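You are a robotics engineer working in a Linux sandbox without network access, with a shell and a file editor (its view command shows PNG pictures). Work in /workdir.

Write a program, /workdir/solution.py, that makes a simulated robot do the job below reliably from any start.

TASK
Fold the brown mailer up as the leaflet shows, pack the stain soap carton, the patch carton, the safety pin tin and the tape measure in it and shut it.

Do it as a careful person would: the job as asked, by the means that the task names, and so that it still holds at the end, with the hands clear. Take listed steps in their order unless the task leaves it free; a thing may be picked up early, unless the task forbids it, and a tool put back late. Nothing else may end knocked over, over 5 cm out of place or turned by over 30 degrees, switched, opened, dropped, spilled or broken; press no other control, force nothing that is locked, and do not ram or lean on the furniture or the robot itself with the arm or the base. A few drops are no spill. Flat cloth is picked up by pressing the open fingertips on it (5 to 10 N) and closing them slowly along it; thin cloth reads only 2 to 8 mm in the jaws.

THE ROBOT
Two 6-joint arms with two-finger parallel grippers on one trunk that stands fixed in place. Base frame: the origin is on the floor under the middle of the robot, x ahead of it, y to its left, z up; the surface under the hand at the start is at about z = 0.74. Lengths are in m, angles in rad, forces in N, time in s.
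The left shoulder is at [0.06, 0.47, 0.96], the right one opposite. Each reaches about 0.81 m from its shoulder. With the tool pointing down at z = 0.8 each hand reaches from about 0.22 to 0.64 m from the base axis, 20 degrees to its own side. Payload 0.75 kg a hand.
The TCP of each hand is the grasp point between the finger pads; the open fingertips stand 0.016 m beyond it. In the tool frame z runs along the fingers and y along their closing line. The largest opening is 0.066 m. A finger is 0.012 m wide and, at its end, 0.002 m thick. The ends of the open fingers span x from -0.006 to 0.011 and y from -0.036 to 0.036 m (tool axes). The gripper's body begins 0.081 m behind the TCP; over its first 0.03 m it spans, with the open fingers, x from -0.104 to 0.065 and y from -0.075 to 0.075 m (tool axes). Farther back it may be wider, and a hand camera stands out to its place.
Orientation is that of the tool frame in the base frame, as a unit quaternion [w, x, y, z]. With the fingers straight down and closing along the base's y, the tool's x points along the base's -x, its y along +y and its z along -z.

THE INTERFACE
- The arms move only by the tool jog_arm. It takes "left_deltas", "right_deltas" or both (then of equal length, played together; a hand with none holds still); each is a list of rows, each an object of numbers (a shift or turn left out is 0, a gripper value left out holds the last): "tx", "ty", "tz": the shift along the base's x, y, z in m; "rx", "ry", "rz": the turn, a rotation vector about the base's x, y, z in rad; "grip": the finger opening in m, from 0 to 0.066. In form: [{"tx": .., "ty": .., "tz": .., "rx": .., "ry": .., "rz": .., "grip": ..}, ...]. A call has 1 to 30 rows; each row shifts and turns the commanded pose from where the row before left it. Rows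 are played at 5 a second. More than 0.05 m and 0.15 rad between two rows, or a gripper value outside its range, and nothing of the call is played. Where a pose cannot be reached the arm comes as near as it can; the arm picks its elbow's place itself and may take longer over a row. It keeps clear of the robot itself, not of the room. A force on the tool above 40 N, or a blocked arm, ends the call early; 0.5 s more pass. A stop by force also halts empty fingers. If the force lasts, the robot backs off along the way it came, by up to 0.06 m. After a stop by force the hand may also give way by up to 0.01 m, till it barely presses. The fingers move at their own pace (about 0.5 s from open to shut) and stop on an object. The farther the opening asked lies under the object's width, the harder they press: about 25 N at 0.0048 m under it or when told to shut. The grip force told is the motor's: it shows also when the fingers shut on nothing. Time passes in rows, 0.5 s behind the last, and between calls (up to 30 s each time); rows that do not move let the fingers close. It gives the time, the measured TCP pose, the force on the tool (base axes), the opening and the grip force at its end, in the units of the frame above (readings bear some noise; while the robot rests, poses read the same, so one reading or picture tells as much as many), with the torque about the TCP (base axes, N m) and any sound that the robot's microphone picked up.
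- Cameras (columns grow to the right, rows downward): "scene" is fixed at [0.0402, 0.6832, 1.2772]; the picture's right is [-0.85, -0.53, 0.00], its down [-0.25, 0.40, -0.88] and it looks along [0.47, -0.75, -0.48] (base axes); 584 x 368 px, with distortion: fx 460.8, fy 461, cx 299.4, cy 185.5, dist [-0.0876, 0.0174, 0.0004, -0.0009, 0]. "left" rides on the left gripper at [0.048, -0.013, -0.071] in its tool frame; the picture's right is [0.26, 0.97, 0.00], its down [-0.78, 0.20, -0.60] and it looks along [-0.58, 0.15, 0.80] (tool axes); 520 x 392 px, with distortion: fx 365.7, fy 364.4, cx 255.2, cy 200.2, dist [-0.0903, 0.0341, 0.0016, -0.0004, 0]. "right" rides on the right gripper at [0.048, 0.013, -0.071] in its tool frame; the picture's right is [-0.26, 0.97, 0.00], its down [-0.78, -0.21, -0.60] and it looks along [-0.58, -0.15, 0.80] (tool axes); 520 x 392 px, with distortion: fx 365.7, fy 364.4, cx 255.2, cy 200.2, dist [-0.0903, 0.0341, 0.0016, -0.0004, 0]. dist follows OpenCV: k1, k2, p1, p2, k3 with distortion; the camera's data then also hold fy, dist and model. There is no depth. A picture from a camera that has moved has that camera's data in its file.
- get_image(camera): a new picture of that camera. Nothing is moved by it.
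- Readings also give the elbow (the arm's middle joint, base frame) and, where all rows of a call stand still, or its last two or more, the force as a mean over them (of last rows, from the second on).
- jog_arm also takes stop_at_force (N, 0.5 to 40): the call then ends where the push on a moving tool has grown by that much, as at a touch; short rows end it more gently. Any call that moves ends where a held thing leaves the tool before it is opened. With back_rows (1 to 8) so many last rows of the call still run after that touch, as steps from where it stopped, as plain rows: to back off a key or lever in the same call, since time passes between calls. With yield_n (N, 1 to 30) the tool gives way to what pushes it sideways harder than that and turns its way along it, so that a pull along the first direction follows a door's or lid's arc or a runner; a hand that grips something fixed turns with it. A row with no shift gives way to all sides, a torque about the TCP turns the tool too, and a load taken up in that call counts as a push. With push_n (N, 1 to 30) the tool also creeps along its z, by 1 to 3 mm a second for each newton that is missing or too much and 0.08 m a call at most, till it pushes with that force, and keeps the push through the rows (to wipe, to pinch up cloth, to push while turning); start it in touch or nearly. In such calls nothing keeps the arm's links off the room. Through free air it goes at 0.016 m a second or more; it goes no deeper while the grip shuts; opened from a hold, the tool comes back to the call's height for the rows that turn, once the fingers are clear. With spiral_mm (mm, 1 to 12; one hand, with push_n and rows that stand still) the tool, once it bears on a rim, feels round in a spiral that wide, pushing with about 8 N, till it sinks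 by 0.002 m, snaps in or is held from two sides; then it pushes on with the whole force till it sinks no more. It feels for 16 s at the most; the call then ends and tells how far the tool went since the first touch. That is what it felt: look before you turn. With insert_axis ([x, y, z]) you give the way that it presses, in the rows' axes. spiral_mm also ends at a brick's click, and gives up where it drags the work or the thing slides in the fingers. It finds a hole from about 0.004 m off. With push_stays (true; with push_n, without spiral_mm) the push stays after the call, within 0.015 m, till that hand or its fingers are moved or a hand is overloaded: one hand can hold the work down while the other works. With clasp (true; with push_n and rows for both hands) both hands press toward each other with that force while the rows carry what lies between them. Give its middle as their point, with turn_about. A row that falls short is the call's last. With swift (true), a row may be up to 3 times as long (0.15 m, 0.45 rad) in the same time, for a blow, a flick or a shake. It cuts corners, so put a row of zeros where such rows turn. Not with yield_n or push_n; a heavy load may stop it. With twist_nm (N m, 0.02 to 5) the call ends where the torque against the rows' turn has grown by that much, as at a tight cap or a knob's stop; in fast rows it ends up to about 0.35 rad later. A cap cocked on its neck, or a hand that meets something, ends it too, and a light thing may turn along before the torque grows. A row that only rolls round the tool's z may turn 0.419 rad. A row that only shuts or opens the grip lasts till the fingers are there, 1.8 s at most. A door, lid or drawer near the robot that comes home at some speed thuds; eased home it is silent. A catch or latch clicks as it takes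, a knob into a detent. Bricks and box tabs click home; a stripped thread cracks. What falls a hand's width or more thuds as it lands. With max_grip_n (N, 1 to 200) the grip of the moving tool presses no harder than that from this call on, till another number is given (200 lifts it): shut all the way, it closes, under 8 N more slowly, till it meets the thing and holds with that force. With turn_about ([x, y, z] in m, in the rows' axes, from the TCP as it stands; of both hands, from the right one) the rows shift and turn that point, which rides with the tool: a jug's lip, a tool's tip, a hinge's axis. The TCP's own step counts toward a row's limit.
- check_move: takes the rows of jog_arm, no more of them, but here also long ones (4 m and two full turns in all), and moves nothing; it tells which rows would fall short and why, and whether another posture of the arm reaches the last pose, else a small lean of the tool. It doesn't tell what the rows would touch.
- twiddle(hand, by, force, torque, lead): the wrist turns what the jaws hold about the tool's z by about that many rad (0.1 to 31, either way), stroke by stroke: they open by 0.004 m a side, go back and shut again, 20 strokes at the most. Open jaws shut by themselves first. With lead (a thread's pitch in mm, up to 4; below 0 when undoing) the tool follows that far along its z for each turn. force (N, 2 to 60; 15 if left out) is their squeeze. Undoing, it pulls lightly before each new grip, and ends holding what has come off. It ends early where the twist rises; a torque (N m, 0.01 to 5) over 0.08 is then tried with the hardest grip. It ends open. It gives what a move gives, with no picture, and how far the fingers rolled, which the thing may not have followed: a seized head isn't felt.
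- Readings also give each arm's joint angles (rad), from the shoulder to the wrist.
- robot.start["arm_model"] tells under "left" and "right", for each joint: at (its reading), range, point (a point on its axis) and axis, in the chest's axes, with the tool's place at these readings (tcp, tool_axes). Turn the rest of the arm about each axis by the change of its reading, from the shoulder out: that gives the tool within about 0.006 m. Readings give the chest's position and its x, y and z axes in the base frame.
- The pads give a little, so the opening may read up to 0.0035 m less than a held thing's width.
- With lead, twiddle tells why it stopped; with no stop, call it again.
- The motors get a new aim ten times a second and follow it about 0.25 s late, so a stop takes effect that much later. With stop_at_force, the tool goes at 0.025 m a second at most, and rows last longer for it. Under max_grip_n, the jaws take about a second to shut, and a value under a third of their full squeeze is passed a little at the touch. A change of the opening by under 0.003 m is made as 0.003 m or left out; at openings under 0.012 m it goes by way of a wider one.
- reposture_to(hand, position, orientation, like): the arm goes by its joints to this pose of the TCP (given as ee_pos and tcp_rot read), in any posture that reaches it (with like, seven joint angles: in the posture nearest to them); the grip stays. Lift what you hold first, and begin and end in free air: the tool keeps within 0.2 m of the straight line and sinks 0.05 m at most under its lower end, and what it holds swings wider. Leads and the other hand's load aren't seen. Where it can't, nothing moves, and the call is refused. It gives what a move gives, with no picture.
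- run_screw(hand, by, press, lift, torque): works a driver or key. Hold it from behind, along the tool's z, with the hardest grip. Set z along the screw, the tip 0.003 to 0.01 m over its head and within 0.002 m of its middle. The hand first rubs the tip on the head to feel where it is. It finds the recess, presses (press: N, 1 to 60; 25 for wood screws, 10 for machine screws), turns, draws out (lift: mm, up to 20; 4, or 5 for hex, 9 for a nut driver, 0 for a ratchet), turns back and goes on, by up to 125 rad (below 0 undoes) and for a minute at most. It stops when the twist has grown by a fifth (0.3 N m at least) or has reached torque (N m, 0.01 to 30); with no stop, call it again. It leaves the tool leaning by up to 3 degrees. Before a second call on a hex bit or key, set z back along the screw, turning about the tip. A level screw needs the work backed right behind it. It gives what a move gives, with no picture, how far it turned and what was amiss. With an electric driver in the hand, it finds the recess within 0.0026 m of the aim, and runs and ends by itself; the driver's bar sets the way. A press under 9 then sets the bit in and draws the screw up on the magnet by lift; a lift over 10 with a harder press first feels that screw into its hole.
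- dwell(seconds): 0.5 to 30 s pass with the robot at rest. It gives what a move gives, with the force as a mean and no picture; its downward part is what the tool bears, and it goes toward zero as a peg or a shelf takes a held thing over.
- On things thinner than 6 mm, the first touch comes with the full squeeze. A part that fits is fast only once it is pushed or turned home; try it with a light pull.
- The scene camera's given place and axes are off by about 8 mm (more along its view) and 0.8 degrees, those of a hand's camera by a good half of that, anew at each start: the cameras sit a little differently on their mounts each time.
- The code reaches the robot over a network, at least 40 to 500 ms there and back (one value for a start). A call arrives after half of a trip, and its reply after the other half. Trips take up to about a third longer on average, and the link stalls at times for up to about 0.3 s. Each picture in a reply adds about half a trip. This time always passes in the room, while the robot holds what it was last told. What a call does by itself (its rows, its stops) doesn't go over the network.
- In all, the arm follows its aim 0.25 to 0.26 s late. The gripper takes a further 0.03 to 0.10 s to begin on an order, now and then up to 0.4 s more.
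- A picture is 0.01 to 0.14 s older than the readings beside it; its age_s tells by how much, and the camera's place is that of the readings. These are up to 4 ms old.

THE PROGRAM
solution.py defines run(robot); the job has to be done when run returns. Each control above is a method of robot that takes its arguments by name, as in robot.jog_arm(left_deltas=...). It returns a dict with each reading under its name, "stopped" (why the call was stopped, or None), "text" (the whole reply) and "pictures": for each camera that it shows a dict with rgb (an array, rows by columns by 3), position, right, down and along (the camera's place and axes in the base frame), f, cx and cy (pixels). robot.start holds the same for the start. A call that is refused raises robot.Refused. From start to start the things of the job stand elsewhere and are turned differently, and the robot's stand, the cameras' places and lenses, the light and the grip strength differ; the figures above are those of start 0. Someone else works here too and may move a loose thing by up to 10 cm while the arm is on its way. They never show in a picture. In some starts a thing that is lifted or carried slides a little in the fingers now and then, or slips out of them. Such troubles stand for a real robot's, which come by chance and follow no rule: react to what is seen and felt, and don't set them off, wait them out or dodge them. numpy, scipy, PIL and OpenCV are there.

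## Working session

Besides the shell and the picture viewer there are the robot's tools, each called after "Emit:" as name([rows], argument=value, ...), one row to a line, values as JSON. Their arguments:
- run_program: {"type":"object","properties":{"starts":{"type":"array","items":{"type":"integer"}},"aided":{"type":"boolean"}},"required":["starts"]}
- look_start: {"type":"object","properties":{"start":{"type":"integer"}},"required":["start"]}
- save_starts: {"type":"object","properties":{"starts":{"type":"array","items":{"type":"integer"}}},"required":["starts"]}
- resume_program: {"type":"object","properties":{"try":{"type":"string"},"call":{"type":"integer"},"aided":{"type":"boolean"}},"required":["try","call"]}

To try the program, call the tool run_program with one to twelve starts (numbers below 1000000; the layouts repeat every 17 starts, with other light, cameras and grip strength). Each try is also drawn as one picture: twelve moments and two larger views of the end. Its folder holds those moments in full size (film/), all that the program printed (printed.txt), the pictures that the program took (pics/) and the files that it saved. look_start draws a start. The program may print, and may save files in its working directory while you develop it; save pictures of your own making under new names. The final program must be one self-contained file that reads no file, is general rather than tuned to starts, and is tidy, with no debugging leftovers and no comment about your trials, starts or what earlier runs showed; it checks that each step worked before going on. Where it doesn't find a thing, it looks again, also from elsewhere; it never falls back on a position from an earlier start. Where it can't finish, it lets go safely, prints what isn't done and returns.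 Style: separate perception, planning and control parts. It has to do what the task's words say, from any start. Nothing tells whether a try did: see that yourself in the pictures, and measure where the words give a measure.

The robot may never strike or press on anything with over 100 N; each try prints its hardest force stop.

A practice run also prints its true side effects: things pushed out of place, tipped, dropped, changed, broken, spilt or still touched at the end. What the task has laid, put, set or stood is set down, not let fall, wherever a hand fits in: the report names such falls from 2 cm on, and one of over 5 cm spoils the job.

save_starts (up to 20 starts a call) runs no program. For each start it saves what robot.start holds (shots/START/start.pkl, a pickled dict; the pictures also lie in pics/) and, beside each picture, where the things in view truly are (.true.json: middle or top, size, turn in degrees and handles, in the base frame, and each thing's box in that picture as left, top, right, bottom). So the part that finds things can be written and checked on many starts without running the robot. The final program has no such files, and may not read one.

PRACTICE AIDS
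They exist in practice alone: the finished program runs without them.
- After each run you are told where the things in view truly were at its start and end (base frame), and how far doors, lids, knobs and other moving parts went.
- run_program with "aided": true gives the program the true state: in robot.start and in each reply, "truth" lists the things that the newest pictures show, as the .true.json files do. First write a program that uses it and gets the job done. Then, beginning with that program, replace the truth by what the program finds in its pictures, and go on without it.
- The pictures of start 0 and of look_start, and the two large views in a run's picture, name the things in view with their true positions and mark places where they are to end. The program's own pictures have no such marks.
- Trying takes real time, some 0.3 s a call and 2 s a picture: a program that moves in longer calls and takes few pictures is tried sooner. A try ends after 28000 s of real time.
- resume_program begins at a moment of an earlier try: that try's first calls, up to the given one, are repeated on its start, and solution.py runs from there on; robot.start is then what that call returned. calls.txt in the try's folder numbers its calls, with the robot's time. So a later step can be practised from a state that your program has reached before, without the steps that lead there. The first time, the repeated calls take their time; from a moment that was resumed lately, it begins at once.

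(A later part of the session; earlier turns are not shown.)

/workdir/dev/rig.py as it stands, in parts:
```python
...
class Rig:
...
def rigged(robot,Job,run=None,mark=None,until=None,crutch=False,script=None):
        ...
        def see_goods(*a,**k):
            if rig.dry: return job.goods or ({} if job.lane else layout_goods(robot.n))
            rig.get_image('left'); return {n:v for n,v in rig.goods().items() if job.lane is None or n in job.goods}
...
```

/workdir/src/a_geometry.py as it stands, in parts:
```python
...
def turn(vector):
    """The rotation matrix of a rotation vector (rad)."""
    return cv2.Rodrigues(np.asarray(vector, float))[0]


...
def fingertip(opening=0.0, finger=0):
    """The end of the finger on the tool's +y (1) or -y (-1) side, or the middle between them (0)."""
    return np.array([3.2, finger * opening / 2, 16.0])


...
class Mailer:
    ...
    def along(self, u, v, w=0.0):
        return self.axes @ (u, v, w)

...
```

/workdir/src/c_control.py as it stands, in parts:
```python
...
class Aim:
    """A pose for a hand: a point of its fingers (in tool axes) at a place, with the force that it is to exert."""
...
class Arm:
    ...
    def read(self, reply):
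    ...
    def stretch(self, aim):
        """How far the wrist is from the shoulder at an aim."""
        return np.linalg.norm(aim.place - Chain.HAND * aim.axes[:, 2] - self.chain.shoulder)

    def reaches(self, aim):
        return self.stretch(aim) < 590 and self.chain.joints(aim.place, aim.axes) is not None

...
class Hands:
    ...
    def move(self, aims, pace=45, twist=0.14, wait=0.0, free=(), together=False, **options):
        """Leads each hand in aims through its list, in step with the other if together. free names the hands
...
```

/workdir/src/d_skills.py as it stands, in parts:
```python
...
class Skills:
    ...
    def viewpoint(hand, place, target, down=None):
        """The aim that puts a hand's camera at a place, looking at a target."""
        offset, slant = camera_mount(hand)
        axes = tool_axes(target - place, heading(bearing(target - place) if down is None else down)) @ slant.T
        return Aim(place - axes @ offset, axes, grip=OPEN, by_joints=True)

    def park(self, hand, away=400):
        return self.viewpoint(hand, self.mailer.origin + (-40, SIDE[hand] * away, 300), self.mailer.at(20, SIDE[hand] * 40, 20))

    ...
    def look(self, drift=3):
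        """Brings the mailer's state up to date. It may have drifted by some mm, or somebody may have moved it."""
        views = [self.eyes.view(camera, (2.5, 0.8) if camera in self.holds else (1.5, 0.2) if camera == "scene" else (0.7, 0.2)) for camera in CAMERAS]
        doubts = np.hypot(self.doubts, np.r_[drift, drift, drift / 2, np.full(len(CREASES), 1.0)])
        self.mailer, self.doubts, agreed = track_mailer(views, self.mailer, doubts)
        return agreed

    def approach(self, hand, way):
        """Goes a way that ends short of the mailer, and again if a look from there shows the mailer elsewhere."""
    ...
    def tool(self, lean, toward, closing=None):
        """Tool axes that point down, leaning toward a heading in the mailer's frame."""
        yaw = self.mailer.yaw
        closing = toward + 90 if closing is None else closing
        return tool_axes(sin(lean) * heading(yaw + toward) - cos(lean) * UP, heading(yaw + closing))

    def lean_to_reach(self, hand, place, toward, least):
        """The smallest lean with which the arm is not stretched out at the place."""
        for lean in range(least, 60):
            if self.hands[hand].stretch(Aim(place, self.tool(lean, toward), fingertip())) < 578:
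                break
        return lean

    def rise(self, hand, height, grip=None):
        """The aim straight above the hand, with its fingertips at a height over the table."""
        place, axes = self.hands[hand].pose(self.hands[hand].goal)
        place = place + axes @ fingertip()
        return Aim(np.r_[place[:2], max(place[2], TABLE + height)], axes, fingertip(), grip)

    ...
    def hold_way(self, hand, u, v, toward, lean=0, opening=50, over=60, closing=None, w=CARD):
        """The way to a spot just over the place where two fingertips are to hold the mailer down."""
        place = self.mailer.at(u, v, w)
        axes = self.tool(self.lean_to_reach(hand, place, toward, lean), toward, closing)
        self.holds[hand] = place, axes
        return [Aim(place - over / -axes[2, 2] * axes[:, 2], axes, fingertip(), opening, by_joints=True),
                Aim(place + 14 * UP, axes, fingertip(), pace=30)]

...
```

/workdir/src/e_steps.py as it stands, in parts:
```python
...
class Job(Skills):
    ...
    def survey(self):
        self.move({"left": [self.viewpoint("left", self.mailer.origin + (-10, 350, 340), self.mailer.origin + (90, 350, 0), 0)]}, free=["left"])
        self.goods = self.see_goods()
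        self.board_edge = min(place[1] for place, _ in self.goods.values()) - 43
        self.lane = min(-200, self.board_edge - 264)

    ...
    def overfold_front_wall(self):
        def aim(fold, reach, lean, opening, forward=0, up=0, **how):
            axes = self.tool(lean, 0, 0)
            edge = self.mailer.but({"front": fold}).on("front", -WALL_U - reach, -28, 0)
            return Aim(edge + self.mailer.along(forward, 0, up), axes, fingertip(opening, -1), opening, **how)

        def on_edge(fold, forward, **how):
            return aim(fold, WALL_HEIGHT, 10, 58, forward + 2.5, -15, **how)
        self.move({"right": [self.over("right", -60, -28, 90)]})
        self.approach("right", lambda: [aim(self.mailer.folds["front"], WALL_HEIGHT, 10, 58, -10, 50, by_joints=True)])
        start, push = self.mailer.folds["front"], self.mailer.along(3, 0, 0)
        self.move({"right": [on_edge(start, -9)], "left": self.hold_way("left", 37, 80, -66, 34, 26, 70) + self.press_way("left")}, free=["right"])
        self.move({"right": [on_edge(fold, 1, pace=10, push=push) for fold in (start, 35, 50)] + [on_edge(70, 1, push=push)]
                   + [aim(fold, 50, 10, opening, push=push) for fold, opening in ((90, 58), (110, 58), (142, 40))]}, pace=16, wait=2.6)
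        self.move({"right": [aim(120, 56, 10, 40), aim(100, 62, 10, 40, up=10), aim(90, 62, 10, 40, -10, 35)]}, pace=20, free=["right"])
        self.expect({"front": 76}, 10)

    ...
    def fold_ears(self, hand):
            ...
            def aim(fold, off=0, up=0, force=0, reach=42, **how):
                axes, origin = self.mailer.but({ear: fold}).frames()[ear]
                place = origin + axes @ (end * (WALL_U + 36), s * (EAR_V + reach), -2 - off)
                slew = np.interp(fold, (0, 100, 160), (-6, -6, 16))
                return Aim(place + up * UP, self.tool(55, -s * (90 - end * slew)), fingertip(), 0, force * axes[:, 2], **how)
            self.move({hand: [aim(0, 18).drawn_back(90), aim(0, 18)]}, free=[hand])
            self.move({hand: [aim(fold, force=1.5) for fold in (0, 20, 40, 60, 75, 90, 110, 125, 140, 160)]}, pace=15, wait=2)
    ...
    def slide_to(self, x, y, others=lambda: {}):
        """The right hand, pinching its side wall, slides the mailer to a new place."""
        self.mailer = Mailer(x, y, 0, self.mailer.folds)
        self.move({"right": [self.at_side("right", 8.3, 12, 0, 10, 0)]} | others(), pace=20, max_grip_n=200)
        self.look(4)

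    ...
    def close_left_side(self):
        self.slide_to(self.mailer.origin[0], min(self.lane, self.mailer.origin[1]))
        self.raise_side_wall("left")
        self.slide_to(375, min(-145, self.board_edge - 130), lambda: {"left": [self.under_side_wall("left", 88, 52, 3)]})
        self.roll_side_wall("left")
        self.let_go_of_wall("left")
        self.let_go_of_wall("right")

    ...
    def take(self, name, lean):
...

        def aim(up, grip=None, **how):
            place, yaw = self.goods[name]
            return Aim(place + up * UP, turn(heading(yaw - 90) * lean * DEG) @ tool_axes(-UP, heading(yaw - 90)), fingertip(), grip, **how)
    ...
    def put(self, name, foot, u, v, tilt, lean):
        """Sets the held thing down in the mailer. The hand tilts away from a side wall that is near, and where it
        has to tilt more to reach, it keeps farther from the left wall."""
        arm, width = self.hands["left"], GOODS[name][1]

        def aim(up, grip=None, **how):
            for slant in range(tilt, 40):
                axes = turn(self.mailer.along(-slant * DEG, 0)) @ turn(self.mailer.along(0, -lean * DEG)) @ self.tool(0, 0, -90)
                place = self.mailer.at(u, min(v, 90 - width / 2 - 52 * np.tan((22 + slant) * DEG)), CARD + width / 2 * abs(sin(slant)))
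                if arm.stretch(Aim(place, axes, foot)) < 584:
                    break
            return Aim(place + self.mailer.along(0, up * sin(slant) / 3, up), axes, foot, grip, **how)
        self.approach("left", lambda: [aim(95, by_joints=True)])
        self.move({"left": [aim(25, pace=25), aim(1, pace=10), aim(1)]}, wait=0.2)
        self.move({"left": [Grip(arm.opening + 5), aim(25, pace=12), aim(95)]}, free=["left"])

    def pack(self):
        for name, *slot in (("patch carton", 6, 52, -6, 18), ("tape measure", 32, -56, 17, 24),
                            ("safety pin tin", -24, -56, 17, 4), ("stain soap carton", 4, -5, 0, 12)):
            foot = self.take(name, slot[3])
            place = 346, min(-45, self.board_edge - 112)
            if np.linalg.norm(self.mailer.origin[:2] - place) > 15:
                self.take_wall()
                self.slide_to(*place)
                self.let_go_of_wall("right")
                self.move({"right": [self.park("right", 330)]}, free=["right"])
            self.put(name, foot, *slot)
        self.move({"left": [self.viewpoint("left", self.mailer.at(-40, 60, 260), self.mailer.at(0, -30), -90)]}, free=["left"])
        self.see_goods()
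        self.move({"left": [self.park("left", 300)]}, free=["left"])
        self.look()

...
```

```bash
cd /workdir && cat dev/rig.py dev/dry.py dev/view.py dev/bundle.py; cat solution.py
```

```text
import sys; sys.path[:0]=['/workdir/src','/workdir/dev']
from view import *
import copy,traceback,json,time
import d_skills,b_perception
TP=np.load('/workdir/dev/true_poses.npy')*[1e3,1e3,1/DEG]
BOARDS=[(415,190),(315,290),(365,240),(315,190),(365,140),(365,140),(365,140),(315,140),(415,190),(315,190),(365,90),(365,140),(315,190),(315,290),(365,140),(315,190),(365,140)]
OFFS={'stain soap carton':(-62,42),'patch carton':(60,-42),'safety pin tin':(-62,-42),'tape measure':(62,42)}
def layout_goods(n): return {k:(np.r_[np.add(BOARDS[n],o),748.],0.) for k,o in OFFS.items()}
def item_pts(name,place,yaw):
    l,w,h=GOODS[name]; return place+np.array([(a*l/2,b*w/2,h) for a in np.linspace(-1,1,9) for b in np.linspace(-1,1,7) if 'carton' in name or a*a+b*b<=1.05])@turn(UP*yaw*DEG).T
class Dry:
    def __init__(s,n=0): s.n=n; s.start=pickle.load(open(f'/workdir/shots/{n}/start.pkl','rb')); s.time=0
    def jog_arm(s,**k):
        s.time+=0.9+0.2*max(len(v) for n,v in k.items() if 'deltas' in n); r={'text':'click','stopped':None,'time':s.time}
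        for h,a in s.job.hands.arms.items():
            p,R=a.chain.pose(a.goal); q=a.goal; x,y,z,w=Rotation.from_matrix(R).as_quat(); g=[w_['grip'] for w_ in k.get(h+'_deltas',[]) if 'grip' in w_]
            r.update({h+'_ee_pos':p/1e3,h+'_tcp_rot':[w,x,y,z],h+'_joint angles':[q[0],q[1],0,*q[2:]],h+'_wrist_force':-a.push,h+'_opening':g[-1] if g else a.opening/1e3,h+'_grasp_force':0,h+'_moment':[0,0,0]})
        return r
    def get_image(s,camera): s.time+=0.3; return {'pictures':s.start['pictures']}
TRACE={h:[] for h in HANDS}
_rows_to=Arm.rows_to
def rows_to(a,place,axes,grip):
    r=_rows_to(a,place,axes,grip)
    if grip is not None: a.asked=grip
    TRACE[a.hand]+=[(*a.pose(a.goal),max(getattr(a,'asked',66),3))]*len(r); return r
def swept(m,job,k,n0):
    n=max(len(v) for q,v in k.items() if 'deltas' in q); worst={}; T={}
    for h in HANDS: T[h]=TRACE[h][:n]; del TRACE[h][:n]
    bx_,by_=BOARDS[n0]; foot=bx_+315
    X={'goods':np.vstack([item_pts(g,*v) for g,v in job.goods.items()]+[[(0,0,0)]]),'leaflet':np.array([(foot+0.45*z,y,740+z) for z in range(0,260,10) for y in range(-400,200,15)])}
    for i in range(n):
        poses={h:T[h][min(i,len(T[h])-1)] if T[h] else (*job.hands[h].pose(),job.hands[h].opening) for h in HANDS}
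        for c,d in clearance(m,poses,4,X).items():
            if 'fing' in c and d>-3 and c.split('~')[1] not in('beam','hand','leaflet'): continue
            if c not in worst or d<worst[c][0]: worst[c]=(d,i)
    return ' '.join(f'{c}:{d:.0f}@{i}' for c,(d,i) in worst.items())
def pack_pic(p): return dict(p,rgb=cv2.imencode('.png',p['rgb'],[cv2.IMWRITE_PNG_COMPRESSION,1])[1])
def unpack_pic(p): return dict(p,rgb=cv2.imdecode(p['rgb'],1))
class Rig:
    """logging proxy for the robot"""
    def __init__(s,robot):
        s.robot=robot; s.start=robot.start; s.Refused=getattr(robot,'Refused',Exception); s.log=[{}]; s.raw=s.true=None; s.marks={}; s.dry=isinstance(robot,Dry); s.shown=None; s.time=0; s.items={}; s.gauge=None; s.out=open('/dev/null' if s.dry else 'trace.txt','w'); s.seen=set(); s.job=None
    def say(s,*a): print(*a,file=sys.stdout if s.dry else s.out,flush=True)
    def bind(s,job,run=None,mark=None):
        s.job=job
        if s.dry: s.robot.job=job
        if run:
            s.log=load(run); s.marks=s.log[0]['marks']; n,state,(s.raw,s.gauge,s.items)=s.marks[mark]; s.log=[{k:v for k,v in e.items() if k!='picture'} for e in s.log[:n+1]]
            for k,v in copy.deepcopy(state).items():
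                if k=='arms':
                    for h,a in v.items(): job.hands[h].__dict__.update(a)
                elif k=='eyes': job.eyes.__dict__.update(v)
                else: setattr(job,k,v)
        s.take(s.start)
    def mine(s,p): return p if s.gauge is None else s.gauge[1].at(*s.gauge[0].local(p))
    def take(s,r):
        if 'truth' in r:
            s.raw=true_mailer(r['truth'],s.raw)
            if s.raw: s.seen|=s.raw.listed
            for t in r['truth']:
                if 'mailer' not in t['name']: s.items[t['name']]=t
        if s.raw: s.true=Mailer(*s.mine(s.raw.origin)[:2],s.raw.yaw+(s.gauge[1].yaw-s.gauge[0].yaw if s.gauge else 0),s.raw.folds); s.true.tilt=s.raw.tilt
    def goods(s): return {n:(s.mine(np.array(t['centre'])*1e3-UP*t['size'][2]*500),(t['yaw']+(s.gauge[1].yaw-s.gauge[0].yaw)+45)%90-45) for n,t in s.items.items() if n in GOODS and 'centre' in t}
    def mark(s,name):
        j=s.job; state={k:v for k,v in j.__dict__.items() if k not in('hands','eyes','rig') and not callable(v)}; state['arms']={h:a.__dict__ for h,a in j.hands.arms.items()}
        state['eyes']={k:v for k,v in j.eyes.__dict__.items() if k not in('arms','robot','report') and not callable(v)}
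        s.marks[name]=(len(s.log)-1,copy.deepcopy(state),(s.raw,s.gauge,dict(s.items))); s.say(f'== {name}: call {len(s.log)-1} t={s.time:.0f}',mstr(j.mailer))
    def where(s): return [f.name for f in traceback.extract_stack() if f.filename.split('/')[-1] in('d_skills.py','e_steps.py','solution.py') and f.name not in('move','look','approach','see_goods')][-1][:11]
    def jog_arm(s,**k):
        j=s.job; sweep=swept(j.mailer,j,k,s.robot.n) if s.dry else ''
        r=s.robot.jog_arm(**k); s.take(r); s.time=r["time"]; m=j.mailer; out=[]
        for a in j.hands.arms.values(): a.read(r)
        s.log.append(dict(mailer=copy.deepcopy(s.true or m),poses={h:(*a.pose(),a.opening) for h,a in j.hands.arms.items()},time=r['time'],text=r['text'],cmd={h:(a.command,a.goal.copy(),a.q.copy()) for h,a in j.hands.arms.items()}))
        full=max(len(v) for q,v in k.items() if 'deltas' in q)==30
        for h,a in j.hands.arms.items():
            if h+'_deltas' in k or (h in j.holds and np.linalg.norm(a.pose()[0]-a.pose(a.goal)[0])>7):
                p,R=a.pose(); g=a.pose(a.goal)[0]; f=lambda v:','.join('%.0f'%x for x in v)
                out.append(f'{h[0].upper()} {f(m.local(p+R@fingertip()))}'+('' if s.dry else ('' if full else f' e{f((p-g)@m.axes)}')+f' F{f(a.force@m.axes)}')+f' o{a.opening:.0f}'+(f' g{a.squeeze:.0f}' if 1<a.squeeze<20 else ''))
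        snd=[l for l in r['text'].split('\n') if 'heard' in l]
        if sweep or not s.dry: s.say(len(s.log)-1,s.where(),' | '.join(out),sweep,*snd,(r['stopped'] or '')[:110])
        return r
    def get_image(s,camera):
        r=s.robot.get_image(camera=camera); s.take(r); j=s.job
        s.log.append(dict({k:v for k,v in s.log[-1].items() if k in('poses','mailer','cmd')},picture=None if s.dry else pack_pic(r['pictures'][camera]),camera=camera,where=s.where(),arms={h:(a.q.copy(),a.opening) for h,a in j.hands.arms.items()},holds=list(j.holds),goods=s.goods() if s.gauge else None))
        if s.true: s.log[-1]['mailer']=copy.deepcopy(s.true)
        return r
    def save(s):
        s.log[0]={'marks':s.marks}; pickle.dump(s.log,open('/tmp/dry.pkl' if s.dry else 'log.pkl','wb'))
def dstr(m,true,seen,lim=(1.5,0.8,2.5)):
    d=m.state-true.state; s=('d%.0f,%.0f,%.1f '%tuple(d[:3]) if np.abs(d[:2]).max()>lim[0] or abs(d[2])>lim[1] else '')
    return s+' '.join(f'd{short(k)}={x:.0f}' for k,x in zip(CREASES,d[3:]) if k in seen and abs(x)>lim[2])
def rigged(robot,Job,run=None,mark=None,until=None,crutch=False,script=None):
    rig=Rig(robot); job=Job(rig); rig.bind(job,run,mark); job.rig=rig; track=b_perception.track_mailer
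    def tracked(views,prior,doubts):
        if rig.dry: return prior,doubts/2,(500,1.)
        m,d,ag=track(views,prior,doubts); seen,rig.seen=rig.seen,set(); e=rig.log[-1]; e.update(look=(prior,doubts,m,d,ag,seen)); note=''
        if rig.true:
            note=dstr(m,rig.true,seen)
            if crutch and dstr(m,rig.true,seen,(3,1.5,6)):
                note+=' CRUTCH'; m=Mailer(*rig.true.state[:3],m.folds|{k:rig.true.folds[k] for k in seen})
        rig.say(len(rig.log)-1,'  look',mstr(m,old=rig.shown),'[%d %.2f]'%ag,note); rig.shown=m
        return m,d,ag
    d_skills.track_mailer=tracked
    if not hasattr(job,'see_goods') or rig.dry:
        def see_goods(*a,**k):
            if rig.dry: return job.goods or ({} if job.lane else layout_goods(robot.n))
            rig.get_image('left'); return {n:v for n,v in rig.goods().items() if job.lane is None or n in job.goods}
        job.see_goods=see_goods
    if rig.dry:
        Arm.rows_to=rows_to; job.eyes.sighting=lambda *a:None; job.eyes.calibrate=lambda *a:Mailer(*TP[robot.n]); job.eyes.view=lambda *a:None; d_skills.search_table=lambda *a:Mailer(*TP[robot.n])
    try:
        stages=list(job.stages()); names=[f.__name__ for f in stages]
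        if script: script(job,rig)
        else:
          for f in stages[names.index(mark)+1 if mark else 0:names.index(until)+1 if until else None]:
            f()
            if f.__name__=='calibrate' and rig.raw:
                t=TP[np.argmin(np.abs(TP-rig.raw.state[:3]).sum(1))]; t=t if np.abs(t-rig.raw.state[:3]).max()<2 else rig.raw.state[:3]
                rig.gauge=Mailer(*t),copy.deepcopy(job.mailer); rig.take({}); rig.say('gauge',job.mailer.state[:3]-t,'cost %.0f'%job.eyes.report.cost)
            rig.mark(f.__name__)
        print('done')
    except Exception: print('call',len(rig.log)-1,rig.where() if False else '',traceback.format_exc()[-(1500 if rig.dry else 300):])
    finally: rig.save()
import sys; sys.path[:0]=['/workdir','/workdir/dev']
from rig import *
from e_steps import Job
n=int(sys.argv[1]); rigged(Dry(n),Job)
if len(sys.argv)>2:
    L=pickle.load(open('/tmp/dry.pkl','rb')); views=eval(sys.argv[3]) if len(sys.argv)>3 else((200,30),(-80,10))
    sheet([(f'{i}',L[i]['mailer'],L[i]['poses']) for i in map(int,sys.argv[2].split(','))],views,cols=4,size=(380,320),scale=0.6)
import sys; sys.path[:0]=['/workdir/src','/workdir/dev']
from c_control import *
from scipy.spatial import ConvexHull
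from scipy.optimize import least_squares
import pickle,glob,functools
np.set_printoptions(precision=1,suppress=True,linewidth=160)
NAMES={'front wall':'front','back wall':'back','lid':'lid','tuck flap':'tuck'}
for s_ in HANDS:
    for a_,b_ in(('front ear','front ear'),('back ear','back ear'),('outer wall','outer'),('wall top','top'),('inner wall','inner'),('lid wing','wing')): NAMES[f'{s_} {a_}']=f'{s_} {b_}'
def short(n): return n[0].upper() if ' ' not in n else ''.join(w[0] for w in n.split())
CEN={n:np.r_[(p[3].min(0)+p[3].max(0))/2,1.5] for n,p in PANELS.items()}
def true_mailer(truth,old=None):
    folds=dict(old.folds) if old else {}; piv={}; x0=None; tilt=0
    for t in truth:
        if t['name']=='brown mailer': x0=np.array([t['centre'][0]*1e3,t['centre'][1]*1e3,t['yaw']+90]); tilt=t['tilt']
        elif t['name'][13:] in NAMES: n=NAMES[t['name'][13:]]; folds[n]=t['now']; piv[n]=(np.array(t['pivot'])*1e3,np.array(t['axis']),np.array(t['centre'])*1e3)
    wt=1
    if x0 is None:
        if not old: return None
        x0=np.r_[old.origin[:2],old.yaw]; wt=0.02
    miss=set()
    for n in piv:
        p=PANELS[n][0]
        while p!='base':
            if p not in piv: miss.add(p)
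            p=PANELS[p][0]
    miss=sorted(miss); f0=np.array([folds.get(n,0) for n in miss])
    def make(x): return Mailer(*x[:3],folds|dict(zip(miss,x[3:])))
    def fun(x):
        F=make(x).frames(); r=list((x[:3]-x0)*wt)+list((x[3:]-f0)*0.04)
        for n,(p,a,c) in piv.items():
            R,o=F[n]; d=p-o-R@PANELS[n][1]; ax=R@PANELS[n][2]
            r+=list(d-ax*(d@ax))+list(np.cross(ax,a)*50)+list(0.7*(c-o-R@CEN[n]))
        return np.array(r)
    m=make(least_squares(fun,np.r_[x0,f0],max_nfev=10).x); m.tilt=tilt; m.listed=set(piv)|set(miss); return m
def mstr(m,keys=None,old=None):
    s=''
    if old is None or np.abs(m.origin-old.origin).max()>0.9 or abs(m.yaw-old.yaw)>0.4: s='@%.0f,%.0f,%.1f '%(*m.origin[:2],m.yaw)
    if getattr(m,'tilt',0): s+=f'tilt{m.tilt} '
    return s+' '.join(f'{short(k)}={v:.0f}' for k,v in m.folds.items() if abs(v-(old.folds[k] if old else 0))>0.9)
def bx(x,y,z): return np.array([(a,b,c) for a in x for b in y for c in z],float)
@functools.lru_cache(200)
def parts(op):
    h=op/2; out={}
    for s in(-1,1): out['fing%+d'%s]=np.array([(x,s*(h+y),z) for z,xs,ys in((16,(-1.7,8),(0,2)),(-50,(-26,23),(5,29)),(-75,(-17,17),(4,31))) for x in xs for y in ys])
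    out['rail']=bx((-17,17),(-75,75),(-78,-100)); out['body']=bx((-35,25),(-37,37),(-81,-155))
    out['d405']=bx((-104,-58),(-22,22),(-85,-130)); out['mount']=bx((-60,-30),(-22,22),(-110,-145))
    out['cam']=bx((17,62),(-22,22),(-66,-86)); out['wrist']=bx((-25,25),(-30,30),(-155,-230))
    return {k:(v,ConvexHull(v).equations) for k,v in out.items()}
def poly_samples(P,step=5):
    e=[a+(b-a)*t for a,b in zip(P,np.roll(P,-1,0)) for t in np.linspace(0,1,max(2,int(np.linalg.norm(b-a)/2.5)))]
    g=np.stack(np.meshgrid(np.arange(P[:,0].min(),P[:,0].max(),step),np.arange(P[:,1].min(),P[:,1].max(),step)),-1).reshape(-1,2)
    g=[p for p in g if cv2.pointPolygonTest(P.astype('f4'),tuple(map(float,p)),False)>0]
    return np.c_[np.array(e+g),np.full(len(e)+len(g),1.5)]
SAMP={n:poly_samples(p[3]) for n,p in PANELS.items()}
BEAM=np.array([(x,y,z) for x,z in [(180,z) for z in range(790,834,6)]+[(x,833) for x in range(60,180,10)] for y in range(-600,600,6)],float)
def hullpts(V):
    H=ConvexHull(V); return np.array([V[a]+(V[b]-V[a])*t for s in H.simplices for a,b in zip(s,np.roll(s,1)) for t in np.linspace(0,1,6)])
@functools.lru_cache(200)
def gpts(op): return np.vstack([hullpts(v) for v,_ in parts(op).values()])
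def clearance(m,poses,lim=6,extra={}):
    F=m.frames(); W={short(n) if n!='base' else 'base':SAMP[n]@F[n][0].T+F[n][1] for n in PANELS}; out={}
    for h,(p,R,op) in poses.items():
        T=dict(W,beam=BEAM,**extra); op=round(op)
        if h=='left' and 'right' in poses: p2,R2,o2=poses['right']; T['hand']=gpts(round(o2))@R2.T+p2
        for k,(V,E) in parts(op).items():
            z=(V@R.T+p)[:,2].min()-TABLE
            if z<lim and 'fing' not in k: out[f'{h[0]}.{k}~table']=z
        for n,P in T.items():
            Q=(P-p)@R; Q=Q[np.linalg.norm(Q-[0,0,-100],axis=1)<190]
            if len(Q):
                for k,(V,E) in parts(op).items():
                    d=(Q@E[:,:3].T+E[:,3]).max(1).min()-(1.5 if n in W else 0)
                    if d<(lim if n in W or n=='goods' else 3*lim): out[f'{h[0]}.{k}~{n}']=d
    return out
def cstr(c): return ' '.join(f'{k}:{v:.0f}' for k,v in c.items())
def draw(m,poses,az,el,size=(440,380),scale=0.85,centre=None,items=()):
    fw=-np.array([cos(el)*cos(az),cos(el)*sin(az),sin(el)]); rt=unit(np.cross(fw,UP)) if el<89 else np.array([-sin(az),cos(az),0]); dn=np.cross(fw,rt); A=np.array([rt,dn,fw])
    c=m.at(0,0,70) if centre is None else centre; im=np.full((size[1],size[0],3),235,'u1'); zb=np.full(im.shape[:2],1e9,'f4'); yy,xx=np.mgrid[:size[1],:size[0]]
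    def face(P,col,edge=True):
        q=(P-c)@A.T*scale+[size[0]/2,size[1]/2,0]; n=np.cross(q,np.roll(q,-1,0)).sum(0)
        if abs(n[2])<1e-3: return
        mk=np.zeros(im.shape[:2],'u1'); pts=np.round(q[:,:2]*8).astype('i4'); cv2.fillPoly(mk,[pts],1,shift=3)
        if edge: cv2.polylines(mk,[pts],True,2,1,shift=3)
        i=np.nonzero(mk); z=np.clip(q[0,2]-(n[0]*(i[1]-q[0,0])+n[1]*(i[0]-q[0,1]))/n[2],q[:,2].min(),q[:,2].max()); k=z<zb[i]+0.3; i=(i[0][k],i[1][k]); zb[i]=z[k]
        sh=0.55+0.45*abs(unit(n)@unit([0.3,0.6,0.7])); im[i]=np.where((mk[i]==2)[:,None],np.array(col)*0.35,np.array(col)*sh)
    def solid(V,col):
        H=ConvexHull(V)
        for s in H.simplices: face(V[s],col,False)
    solid(bx((100,180),(-600,600),(790,833)),(150,150,150))
    for n,(R,o) in m.frames().items():
        for w,col in((0,(200,140,70)),(3,(240,200,130))): face(np.c_[PANELS[n][3],np.full(len(PANELS[n][3]),w)]@R.T+o,col)
    for V in items: solid(V,(90,200,90))
    for h,(p,R,op) in poses.items():
        for k,(V,E) in parts(round(op)).items(): solid(V@R.T+p,(np.array((90,120,230) if h=='left' else (230,90,90))*(1 if 'fing' in k else 0.8)))
    return im
def sheet(states,views=((180+20,25),(-90,8)),cols=4,out='/tmp/m.png',**k):
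    T=[]
    for lab,m,poses in states:
        for az,el in views:
            im=draw(m,poses,az,el,**k); cv2.putText(im,lab[:60],(4,14),0,0.42,(0,0,0),1); T.append(im)
    T+=[T[0]*0]*(-len(T)%cols); cv2.imwrite(out,np.vstack([np.hstack(T[i:i+cols]) for i in range(0,len(T),cols)])[...,::-1])
def load(run): return pickle.load(open(glob.glob(f'/workdir/runs/{int(run):03d}_*')[0]+'/log.pkl','rb'))
if __name__=='__main__':
    L=load(sys.argv[1]); calls=[int(a) for a in sys.argv[2].split(',')]; views=eval(sys.argv[3]) if len(sys.argv)>3 else((200,25),(-90,8))
    st=[(f'{i} '+mstr(L[i]['mailer']).split(' ',1)[1],L[i]['mailer'],L[i]['poses']) for i in calls]
    for i in calls: print(i,cstr(clearance(L[i]['mailer'],L[i]['poses'])))
    sheet(st,views,cols=3 if len(views) in(1,3) else 4,size=(400,340),scale=float(sys.argv[4]) if len(sys.argv)>4 else 0.8)
import sys; sys.path.insert(0,'/workdir/dev')
from calfit import *
import blank
V=load(0,'left')+load(0,'right'); pose=np.load('dev/true_poses.npy')[0]
nH=len(HALF)
a=OUT[EI]; b=np.roll(OUT,-1,0)[EI]; T=((EP-a)*(b-a)).sum(1)/((b-a)**2).sum(1)
def pts(dH):
    H=HALF+dH; O=np.vstack([H,H[::-1]*[1,-1],OUT[-3:]]); return O[EI]*(1-T[:,None])+np.roll(O,-1,0)[EI]*T[:,None]
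def fun(x):
    P=W3(pose,pts(x[:2*nH].reshape(-1,2)/1e3)); r=[]
    for k,v in enumerate(V):
        y=x[2*nH+6*k:][:6]; r.append(((project(v['cam'],P[v['idx']],v['R']@rv(y[:3]).T,v['t']+y[3:])-v['e'])*v['n']).sum(1))
    return np.r_[np.concatenate(r),x[:2*nH]*0.5]
from scipy.sparse import lil_matrix
m=sum(len(v['idx']) for v in V); S=lil_matrix((m+2*nH,2*nH+6*len(V))); S[:,:2*nH]=1; i=0
for k,v in enumerate(V): S[i:i+len(v['idx']),2*nH+6*k:2*nH+6*k+6]=1; i+=len(v['idx'])
o=least_squares(fun,np.zeros(S.shape[1]),jac_sparsity=S,loss='cauchy',f_scale=0.5,x_scale='jac',max_nfev=40)
print(np.median(np.abs(fun(np.zeros(S.shape[1])))),np.median(np.abs(o.fun)))
print([tuple(map(float,r)) for r in np.round(HALF*1e3+o.x[:2*nH].reshape(-1,2),1)])
import sys; sys.path[:0]=['/workdir/src','/workdir/dev']
from rig import *
from e_steps import *
def script(j,rig):
    foot=j.take('patch carton',18)
    j.take_wall('right')
    j.slide_to(346,-45)
    j.let_go_of_wall('right')
    j.move({'right':[j.park('right')]})
    j.put('patch carton',foot,6,52,-6,18)
    for name,*where in (('tape measure',32,-56,17,24),('safety pin tin',-24,-56,17,4),('stain soap carton',4,-5,0,12)):
        j.put(name,j.take(name,where[3]),*where)
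    j.move({'left':[j.beside(),j.park('left')]})
    j.look(); print({n:(j.mailer.local(p),y) for n,(p,y) in j.goods.items()})
    rig.mark('packed')
    if rig.dry: rig.true.origin[:2]=346,-45
    j.fold_wings()
    if rig.dry: j.mailer.folds.update({'lid':40,'left wing':88,'right wing':88})
    rig.mark('wings')
    j.bend_tuck()
    if rig.dry: j.mailer.folds.update({'tuck':55})
    rig.mark('bent')
    j.tuck_in()
def run(robot): aided(robot,Job,script,54,'box')
```

```bash
cd /workdir && cat > solution.py <<'E'
import sys; sys.path[:0]=['/workdir/src','/workdir/dev']
from rig import *
from e_steps import *
def run(robot): rigged(robot,Job,crutch=True)
E
sed -i 's/self.viewpoint("left", self.mailer.at(-40, 60, 260), self.mailer.at(0, -30), -90)/self.viewpoint("left", self.mailer.at(-30, 110, 250), self.mailer.at(0, -20), -90)/' src/e_steps.py && python3 dev/dry.py 0 2>&1 | cut -c1-220
```

```text
== calibrate: call 14 t=55 @346,-151,-13.9 
== survey: call 15 t=58 @346,-151,-13.9 
== take_wing: call 26 t=90 @320,-220,-4.0 rw=20
== raise_lid: call 32 t=106 @388,-200,0.0 B=40 L=3 rw=10
37 crease_fron R 174,-128,97 o0 r.fing-1~rw:-6@4 
== crease_front_wall: call 37 t=119 @388,-200,0.0 F=20 B=38 L=3 rw=10
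== overfold_back_wall: call 42 t=141 @388,-200,0.0 F=20 B=84 L=3
47 pry R -36,-197,18 o43 r.d405~rw:1@8 r.d405~L:2@8 
48 pry R -36,-211,78 o66 r.d405~L:3@0 r.d405~rw:1@0 
49 pry_side_wa R -45,100,100 o66 r.d405~T:0@6 
54 pry R -36,197,18 o43 r.d405~lw:1@8 r.d405~L:2@8 
55 pry R -36,211,78 o66 r.d405~L:3@0 r.d405~lw:1@0 
== pry_side_walls: call 55 t=171 @388,-200,0.0 F=20 B=84 L=3 li=20 ri=20
58 overfold_fr L 37,80,3 o26 | R -104,-28,12 o58 l.rail~lw:-2@9 
== overfold_front_wall: call 60 t=189 @388,-200,0.0 F=76 B=84 L=3 li=20 ri=20
65 fold_ears R 53,-62,39 o0 r.fing+1~rbe:-4@1 r.fing-1~rbe:-4@2 r.rail~rw:-4@10 r.body~rw:2@10 
66 fold_ears R 28,-178,112 o0 r.rail~rw:0@0 
68 fold_ears R -58,-62,41 o0 r.fing-1~rfe:-3@1 
70 fold_all_ea L 11,138,93 o26 | R 0,-150,3 o40 l.rail~lw:0@2 
73 fold_ears L 53,62,39 o0 l.fing-1~lbe:-4@1 l.fing+1~lbe:-4@2 l.rail~lw:-4@10 l.body~lw:2@10 
74 fold_ears L 28,178,112 o0 l.rail~lw:0@0 
76 fold_ears L -58,62,41 o0 l.fing+1~lfe:-3@1 
== fold_all_ears: call 77 t=245 @388,-200,0.0 F=76 B=84 L=3 lfe=84 lbe=84 li=20 rfe=84 rbe=84 ri=20
80 square_wall L -0,82,50 o4 l.fing-1~lfe:-5@5 l.fing+1~lbe:-4@9 
81 square_wall R 0,-183,73 o40 l.fing+1~lbe:-4@0 
84 raise_side_ R -39,-87,84 o66 r.fing-1~ri:-3@3 
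87 roll_side_w R -31,-95,55 o27 r.fing+1~ri:-13@4 r.fing-1~ro:-4@5 
88 roll_side_w R -32,-90,10 o33 r.fing-1~ro:-7@8 r.cam~ri:2@8 r.rail~ri:-12@6 r.body~ri:-25@8 r.fing-1~rt:-7@8 r.fing-1~ri:-7@8 r.d405~ri:-4@8 
89 latch_side_ R -32,-100,14 o0 r.fing+1~ri:-8@4 r.fing-1~ro:-3@4 
90 latch_side_ R -32,-100,7 o0 r.fing-1~ro:-3@4 r.fing+1~ri:-4@5 
91 latch_side_ R -32,-100,10 o0 r.fing-1~ro:-3@3 r.fing+1~ri:-4@0 
92 let_go_of_e L -0,138,123 o4 r.fing-1~ro:-4@0 r.fing+1~ri:-5@0 l.rail~lw:3@3 
== close_right_side: call 92 t=279 @388,-200,0.0 F=90 B=90 L=3 lfe=84 lbe=84 li=20 rfe=89 rbe=89 ro=90 rt=81 ri=98
93 slide_to R -32,-100,12 o0 r.fing-1~ro:-3@0 r.fing+1~ri:-4@0 
94 raise_side_ L -52,254,76 o66 r.fing-1~ro:-4@0 r.fing-1~rt:-3@0 r.fing+1~ri:-5@0 
95 raise_side_ L -37,212,22 o66 r.fing-1~ro:-4@0 r.fing-1~rt:-3@0 r.fing+1~ri:-5@0 
96 raise_side_ L -39,87,84 o66 r.fing-1~ro:-4@0 r.fing-1~rt:-3@0 r.fing+1~ri:-5@0 
97 slide_to L -39,87,84 o66 | R -32,-100,12 o0 l.fing+1~lt:-8@0 l.fing+1~li:-9@0 l.d405~lw:0@0 l.fing+1~lfe:-3@1 l.fing+1~lo:-6@1 r.fing+1~rfe:-8@1 r.fing+1~ro:-12@1 r.fing+1~rt:-12@1 r.fing+1~ri:-7@1 l.fing-1~li:-4@2 r.
98 roll_side_w L -40,81,112 o66 r.fing-1~ro:-4@0 r.fing-1~rt:-3@0 r.fing+1~ri:-5@0 l.fing+1~li:-3@3 
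99 roll_side_w L -32,113,85 o0 l.fing-1~li:-3@0 l.fing+1~li:-3@0 r.fing-1~ro:-4@0 r.fing-1~rt:-3@0 r.fing+1~ri:-5@0 
100 roll_side_w L -31,95,55 o27 l.fing-1~li:-13@4 r.fing-1~ro:-4@0 r.fing-1~rt:-3@0 r.fing+1~ri:-5@0 l.fing+1~lo:-4@5 
101 roll_side_w L -32,90,10 o33 l.fing+1~lo:-7@8 l.cam~li:2@8 r.fing-1~ro:-4@0 r.fing-1~rt:-3@0 r.fing+1~ri:-5@0 l.rail~li:-12@6 l.body~li:-25@8 l.fing+1~lt:-7@8 l.fing+1~li:-7@8 l.d405~li:-4@8 
102 latch_side_ L -32,100,14 o0 r.fing-1~ro:-4@0 r.fing-1~rt:-3@0 r.fing+1~ri:-5@0 l.fing-1~li:-8@4 l.fing+1~lo:-3@4 
103 latch_side_ L -32,100,7 o0 l.fing+1~lo:-3@2 l.fing-1~li:-4@5 r.fing-1~ro:-4@0 r.fing-1~rt:-3@0 r.fing+1~ri:-5@0 
104 latch_side_ L -32,100,10 o0 l.fing+1~lo:-3@1 l.fing-1~li:-4@0 r.fing-1~ro:-4@0 r.fing-1~rt:-3@0 r.fing+1~ri:-5@0 
105 let_go_of_w L -32,100,100 o24 r.fing-1~ro:-4@0 r.fing-1~rt:-3@0 r.fing+1~ri:-5@0 
== close_left_side: call 106 t=310 @375,-145,0.0 F=90 B=90 L=3 lfe=89 lbe=89 lo=90 lt=81 li=98 rfe=89 rbe=89 ro=90 rt=81 ri=98
113 take_wall R -32,-100,13 o0 r.fing-1~ro:-3@0 r.fing+1~ri:-4@0 
114 slide_to R -32,-100,12 o0 r.d405~rw:-2@1 r.fing+1~rfe:-9@4 r.fing+1~ro:-11@4 r.fing+1~rt:-12@4 r.fing+1~ri:-9@4 r.fing-1~ro:-3@5 
116 pack R -27,-271,223 o66 r.d405~T:3@2 
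== pack: call 142 t=392 @346,-45,0.0 F=90 B=90 L=3 lfe=89 lbe=89 lo=90 lt=81 li=98 rfe=89 rbe=89 ro=90 rt=81 ri=98
144 fold_wings L 41,89,157 o0 | R 41,-89,157 o0 l.fing-1~lw:-4@3 r.fing+1~rw:-4@3 l.fing+1~lw:-6@5 r.fing-1~rw:-6@5 
== fold_wings: call 145 t=401 @346,-45,0.0 F=90 B=90 L=39 lfe=89 lbe=89 lo=90 lt=81 li=98 lw=89 rfe=89 rbe=89 ro=90 rt=81 ri=98 rw=89
== bend_tuck: call 156 t=446 @346,-45,0.0 F=90 B=90 L=39 T=50 lfe=89 lbe=89 lo=90 lt=81 li=98 lw=89 rfe=89 rbe=89 ro=90 rt=81 ri=98 rw=89
159 tuck_in R -5,-5,127 o56 r.fing+1~T:-8@6 
160 tuck_in R -31,-5,79 o56 r.fing+1~T:-14@3 r.fing-1~L:-13@8 r.cam~L:-5@4 r.cam~T:-11@5 r.rail~T:-11@9 r.body~T:-10@9 r.cam~rw:3@5 r.fing-1~T:-14@9 
161 tuck_in R -43,-5,68 o66 r.fing-1~L:-5@12 
162 tuck_in R -43,-5,128 o66 r.fing-1~L:-6@3 
== tuck_in: call 164 t=472 @346,-45,0.0 F=90 B=90 L=90 T=89 lfe=89 lbe=89 lo=90 lt=81 li=98 lw=89 rfe=89 rbe=89 ro=90 rt=81 ri=98 rw=89
done
```

```bash
cd /workdir && cat > dev/dryall.py <<'E'
import subprocess,sys,re,collections
from concurrent.futures import ThreadPoolExecutor
L=[int(a) for a in sys.argv[1:]] or range(17)
def go(n): return subprocess.run(['python3','dev/dry.py',str(n)],capture_output=True,text=True).stdout
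hits=collections.defaultdict(dict)
for n,o in zip(L,ThreadPoolExecutor(2).map(go,L)):
    for l in o.split('\n'):
        m=re.match(r'(\d+) (\w+)',l)
        if m:
            for c,d in re.findall(r'([lr]\.\S+~\w+):(-?\d+)@',l):
                if 'fing' in c and c.split('~')[1] not in('beam','hand','leaflet','goods'): continue
                h=hits[m[2],c]; h[n]=min(h.get(n,99),int(d))
    if not o.strip().endswith('done'): print(n,[l for l in o.split('\n') if l.startswith('==')][-1][:40],re.findall(r'in (\w+)\n',o),o.strip().split('\n')[-1])
    else: print(n,'ok',re.findall(r't=(\d+)',o)[-1],end='; ')
print()
for (w,c),h in hits.items(): print(w,c,(f'ALL {min(h.values())}' if len(h)>len(L)*0.6 else h))
E
time python3 dev/dryall.py
```

```text
0 ok 81; 1 ok 81; 2 ok 81; 3 ok 81; 4 ok 81; 5 ok 81; 6 ok 81; 7 ok 81; 8 ok 81; 9 ok 81; 10 == pry_side_walls: call 51 t=163 @388,-2 ['rigged', 'overfold_front_wall', 'move', 'move', 'rows', 'readings_for'] c_control.Trouble: the left hand cannot reach [ 420. -169.  755.]
11 ok 81; 12 ok 81; 13 ok 81; 14 ok 81; 15 ok 81; 16 ok 81; 
pry r.d405~rw ALL 1
pry r.d405~L ALL 2
pry_side_wa r.d405~T ALL 0
pry r.d405~lw ALL 1
overfold_fr l.rail~lw ALL -2
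fold_ears r.rail~rw ALL -4
fold_ears r.body~rw ALL 2
fold_all_ea l.rail~lw ALL 0
fold_ears l.rail~lw ALL -4
fold_ears l.body~lw ALL 2
roll_side_w r.cam~ri ALL 2
roll_side_w r.rail~ri ALL -12
roll_side_w r.body~ri ALL -25
roll_side_w r.d405~ri ALL -4
let_go_of_e l.rail~lw ALL 3
slide_to l.d405~lw ALL -1
roll_side_w l.cam~li ALL 2
roll_side_w l.rail~li ALL -12
roll_side_w l.body~li ALL -25
roll_side_w l.d405~li ALL -4
slide_to r.d405~rw ALL -2
pack r.d405~T ALL 2
tuck_in r.cam~L ALL -5
tuck_in r.cam~T ALL -11
tuck_in r.rail~T ALL -11
tuck_in r.body~T ALL -10
tuck_in r.cam~rw ALL 3
take l.d405~beam ALL 1
raise_lid l.rail~beam {10: 5}
real	1m22.535s
user	2m39.945s
sys	0m0.975s
```

```bash
cd /workdir && for n in 3 5 0; do python3 dev/dry.py $n | grep -E "beam" | cut -c1-200; echo; done
```

```text
132 take L -93,277,17 o0 l.d405~beam:1@2 
133 take L -40,215,120 o0 l.d405~beam:9@0 

132 take L -43,239,17 o0 l.d405~beam:2@1 
133 take L -40,215,120 o0 l.d405~beam:9@0 
```

```bash
cd /workdir && python3 - <<'E'
import re
p='src/e_steps.py'; s=open(p).read()
s=s.replace('self.lane = min(-200, self.board_edge - 264)','self.lane = min(-200, self.board_edge - 250)')
s=s.replace('self.slide_to(self.mailer.origin[0], min(self.lane, self.mailer.origin[1]))','self.slide_to(self.mailer.origin[0] - 10, min(self.lane, self.board_edge - 266))')
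s=s.replace('self.hold_way("left", 37, 80, -66, 34, 26, 70)','self.hold_way("left", 33, 84, -66, 34, 26, 70)')
s=s.replace('("stain soap carton", 4, -5, 0, 12)','("stain soap carton", 4, -5, 0, 8)')
open(p,'w').write(s)
E
python3 dev/dryall.py 10 3 | cut -c1-200 | grep -v "roll_side\|tuck_in"
```

```text
10 == overfold_front_wall: call 56 t=180 @3 ['rigged', 'fold_all_ears', 'fold_ears', 'move', 'move', 'rows', 'readings_for'] c_control.Trouble: the left hand cannot reach [481. -92. 787.]
3 ok 81; 
raise_lid l.rail~beam {10: 7}
pry r.d405~rw ALL 1
pry r.d405~L ALL 2
pry_side_wa r.d405~T ALL 0
pry r.d405~lw ALL 1
fold_ears r.rail~rw ALL -4
fold_ears r.body~rw ALL 2
overfold_fr l.rail~lw {3: 1}
fold_all_ea l.rail~lw {3: 3}
fold_ears l.rail~lw {3: -4}
fold_ears l.body~lw {3: 2}
let_go_of_e l.rail~lw {3: 3}
slide_to r.d405~rw {3: -2}
pack r.d405~T {3: 3}
take l.d405~beam {3: 9}
```

```bash
cd /workdir && python3 - <<'E'
p='src/d_skills.py'; s=open(p).read()
old=s[s.index('    def lean_to_reach'):s.index('    def rise')]
s=s.replace(old,'''    def in_reach(self, hand, aims):
        """The first of the aims at which the arm is not stretched out, or else the last."""
        for aim in aims:
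            if self.hands[hand].stretch(aim) < 582 and self.hands[hand].reaches(aim):
                break
        return aim

''')
s=s.replace('''        axes = self.tool(self.lean_to_reach(hand, place, toward, lean), toward, closing)
''','''        axes = self.in_reach(hand, (Aim(place, self.tool(more, toward, closing), fingertip()) for more in range(lean + 1, 60, 2))).axes
''')
open(p,'w').write(s)
p='src/e_steps.py'; s=open(p).read()
s=s.replace('''                return Aim(place + up * UP, self.tool(55, -s * (90 - end * slew)), fingertip(), 0, force * axes[:, 2], **how)
''','''                return self.in_reach(hand, (Aim(place + up * UP, self.tool(55 + more / 2, -s * (90 - end * slew - more)), fingertip(), 0,
                                                force * axes[:, 2], **how) for more in range(16)))
''')
old=s[s.index('        def aim(up, grip=None, **how):\n            for slant'):s.index('        self.approach("left", lambda: [aim(95')]
s=s.replace(old,'''        def slanted(slant, up, grip, how):
            axes = turn(self.mailer.along(-slant * DEG, 0)) @ turn(self.mailer.along(0, -lean * DEG)) @ self.tool(0, 0, -90)
            place = self.mailer.at(u, min(v, 90 - width / 2 - 52 * np.tan((22 + slant) * DEG)), CARD + width / 2 * abs(sin(slant)))
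            return Aim(place + self.mailer.along(0, up * sin(slant) / 3, up), axes, foot, grip, **how)

        def aim(up, grip=None, **how):
            return self.in_reach("left", (slanted(slant, up, grip, how) for slant in range(tilt, 40)))
''')
open(p,'w').write(s)
E
python3 dev/dryall.py 10 3 | cut -c1-200 | grep -v "roll_side\|tuck_in"
```

```text
10 == close_left_side: call 102 t=302 @375, ['rigged', 'pack', 'move', 'move', 'steps', 'readings_for'] c_control.Trouble: the left hand cannot reach [325. -35. 913.]
3 ok 81; 
raise_lid l.rail~beam {10: 8}
pry r.d405~rw ALL 1
pry r.d405~L ALL 2
pry_side_wa r.d405~T ALL 0
pry r.d405~lw ALL 1
fold_ears r.rail~rw ALL -4
fold_ears r.body~rw ALL 2
fold_ears l.rail~lw ALL -4
let_go_of_e l.rail~lw ALL 3
slide_to l.rail~li {10: -12}
slide_to l.body~li {10: -10}
slide_to l.cam~li {10: -2}
slide_to r.d405~rw ALL -2
pack r.d405~T ALL 2
take l.d405~beam ALL 9
overfold_fr l.rail~lw {3: 3}
fold_ears l.body~lw {3: 2}
```

```bash
cd /workdir && python3 - <<'E'
p='src/e_steps.py'; s=open(p).read()
s=s.replace('''        self.move({"left": [self.viewpoint("left", self.mailer.at(-30, 110, 250), self.mailer.at(0, -20), -90)]}, free=["left"])
        self.see_goods()
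        self.move({"left": [self.park("left", 300)]}, free=["left"])
        self.look()
''','''        self.move({"left": [self.park("left", 300)], "right": [self.viewpoint("right", self.mailer.at(-40, -110, 260), self.mailer.at(0, 10), 90)]}, free=HANDS)
        self.look()
        self.move({"right": [self.park("right", 300)]}, free=["right"])
''')
open(p,'w').write(s)
E
python3 dev/dryall.py 10 1 | cut -c1-200 | grep -v "roll_side\|tuck_in\|fold_ears\|pry"; cat > solution.py <<'E'
import sys; sys.path[:0]=['/workdir/src','/workdir/dev']
from rig import *
from e_steps import *
def run(robot): rigged(robot,Job,crutch=True,until='take_wing')
E
```

```text
10 ok 81; 1 ok 81; 
raise_lid l.rail~beam {10: 8}
let_go_of_e l.rail~lw ALL 3
slide_to l.rail~li {10: -12}
slide_to l.body~li {10: -10}
slide_to l.cam~li {10: -2}
slide_to r.d405~rw ALL -2
pack r.d405~T ALL 2
take l.d405~beam ALL 9
pack l.cam~T ALL -10
pack l.d405~hand ALL -12
overfold_fr l.rail~lw {1: 3}
```

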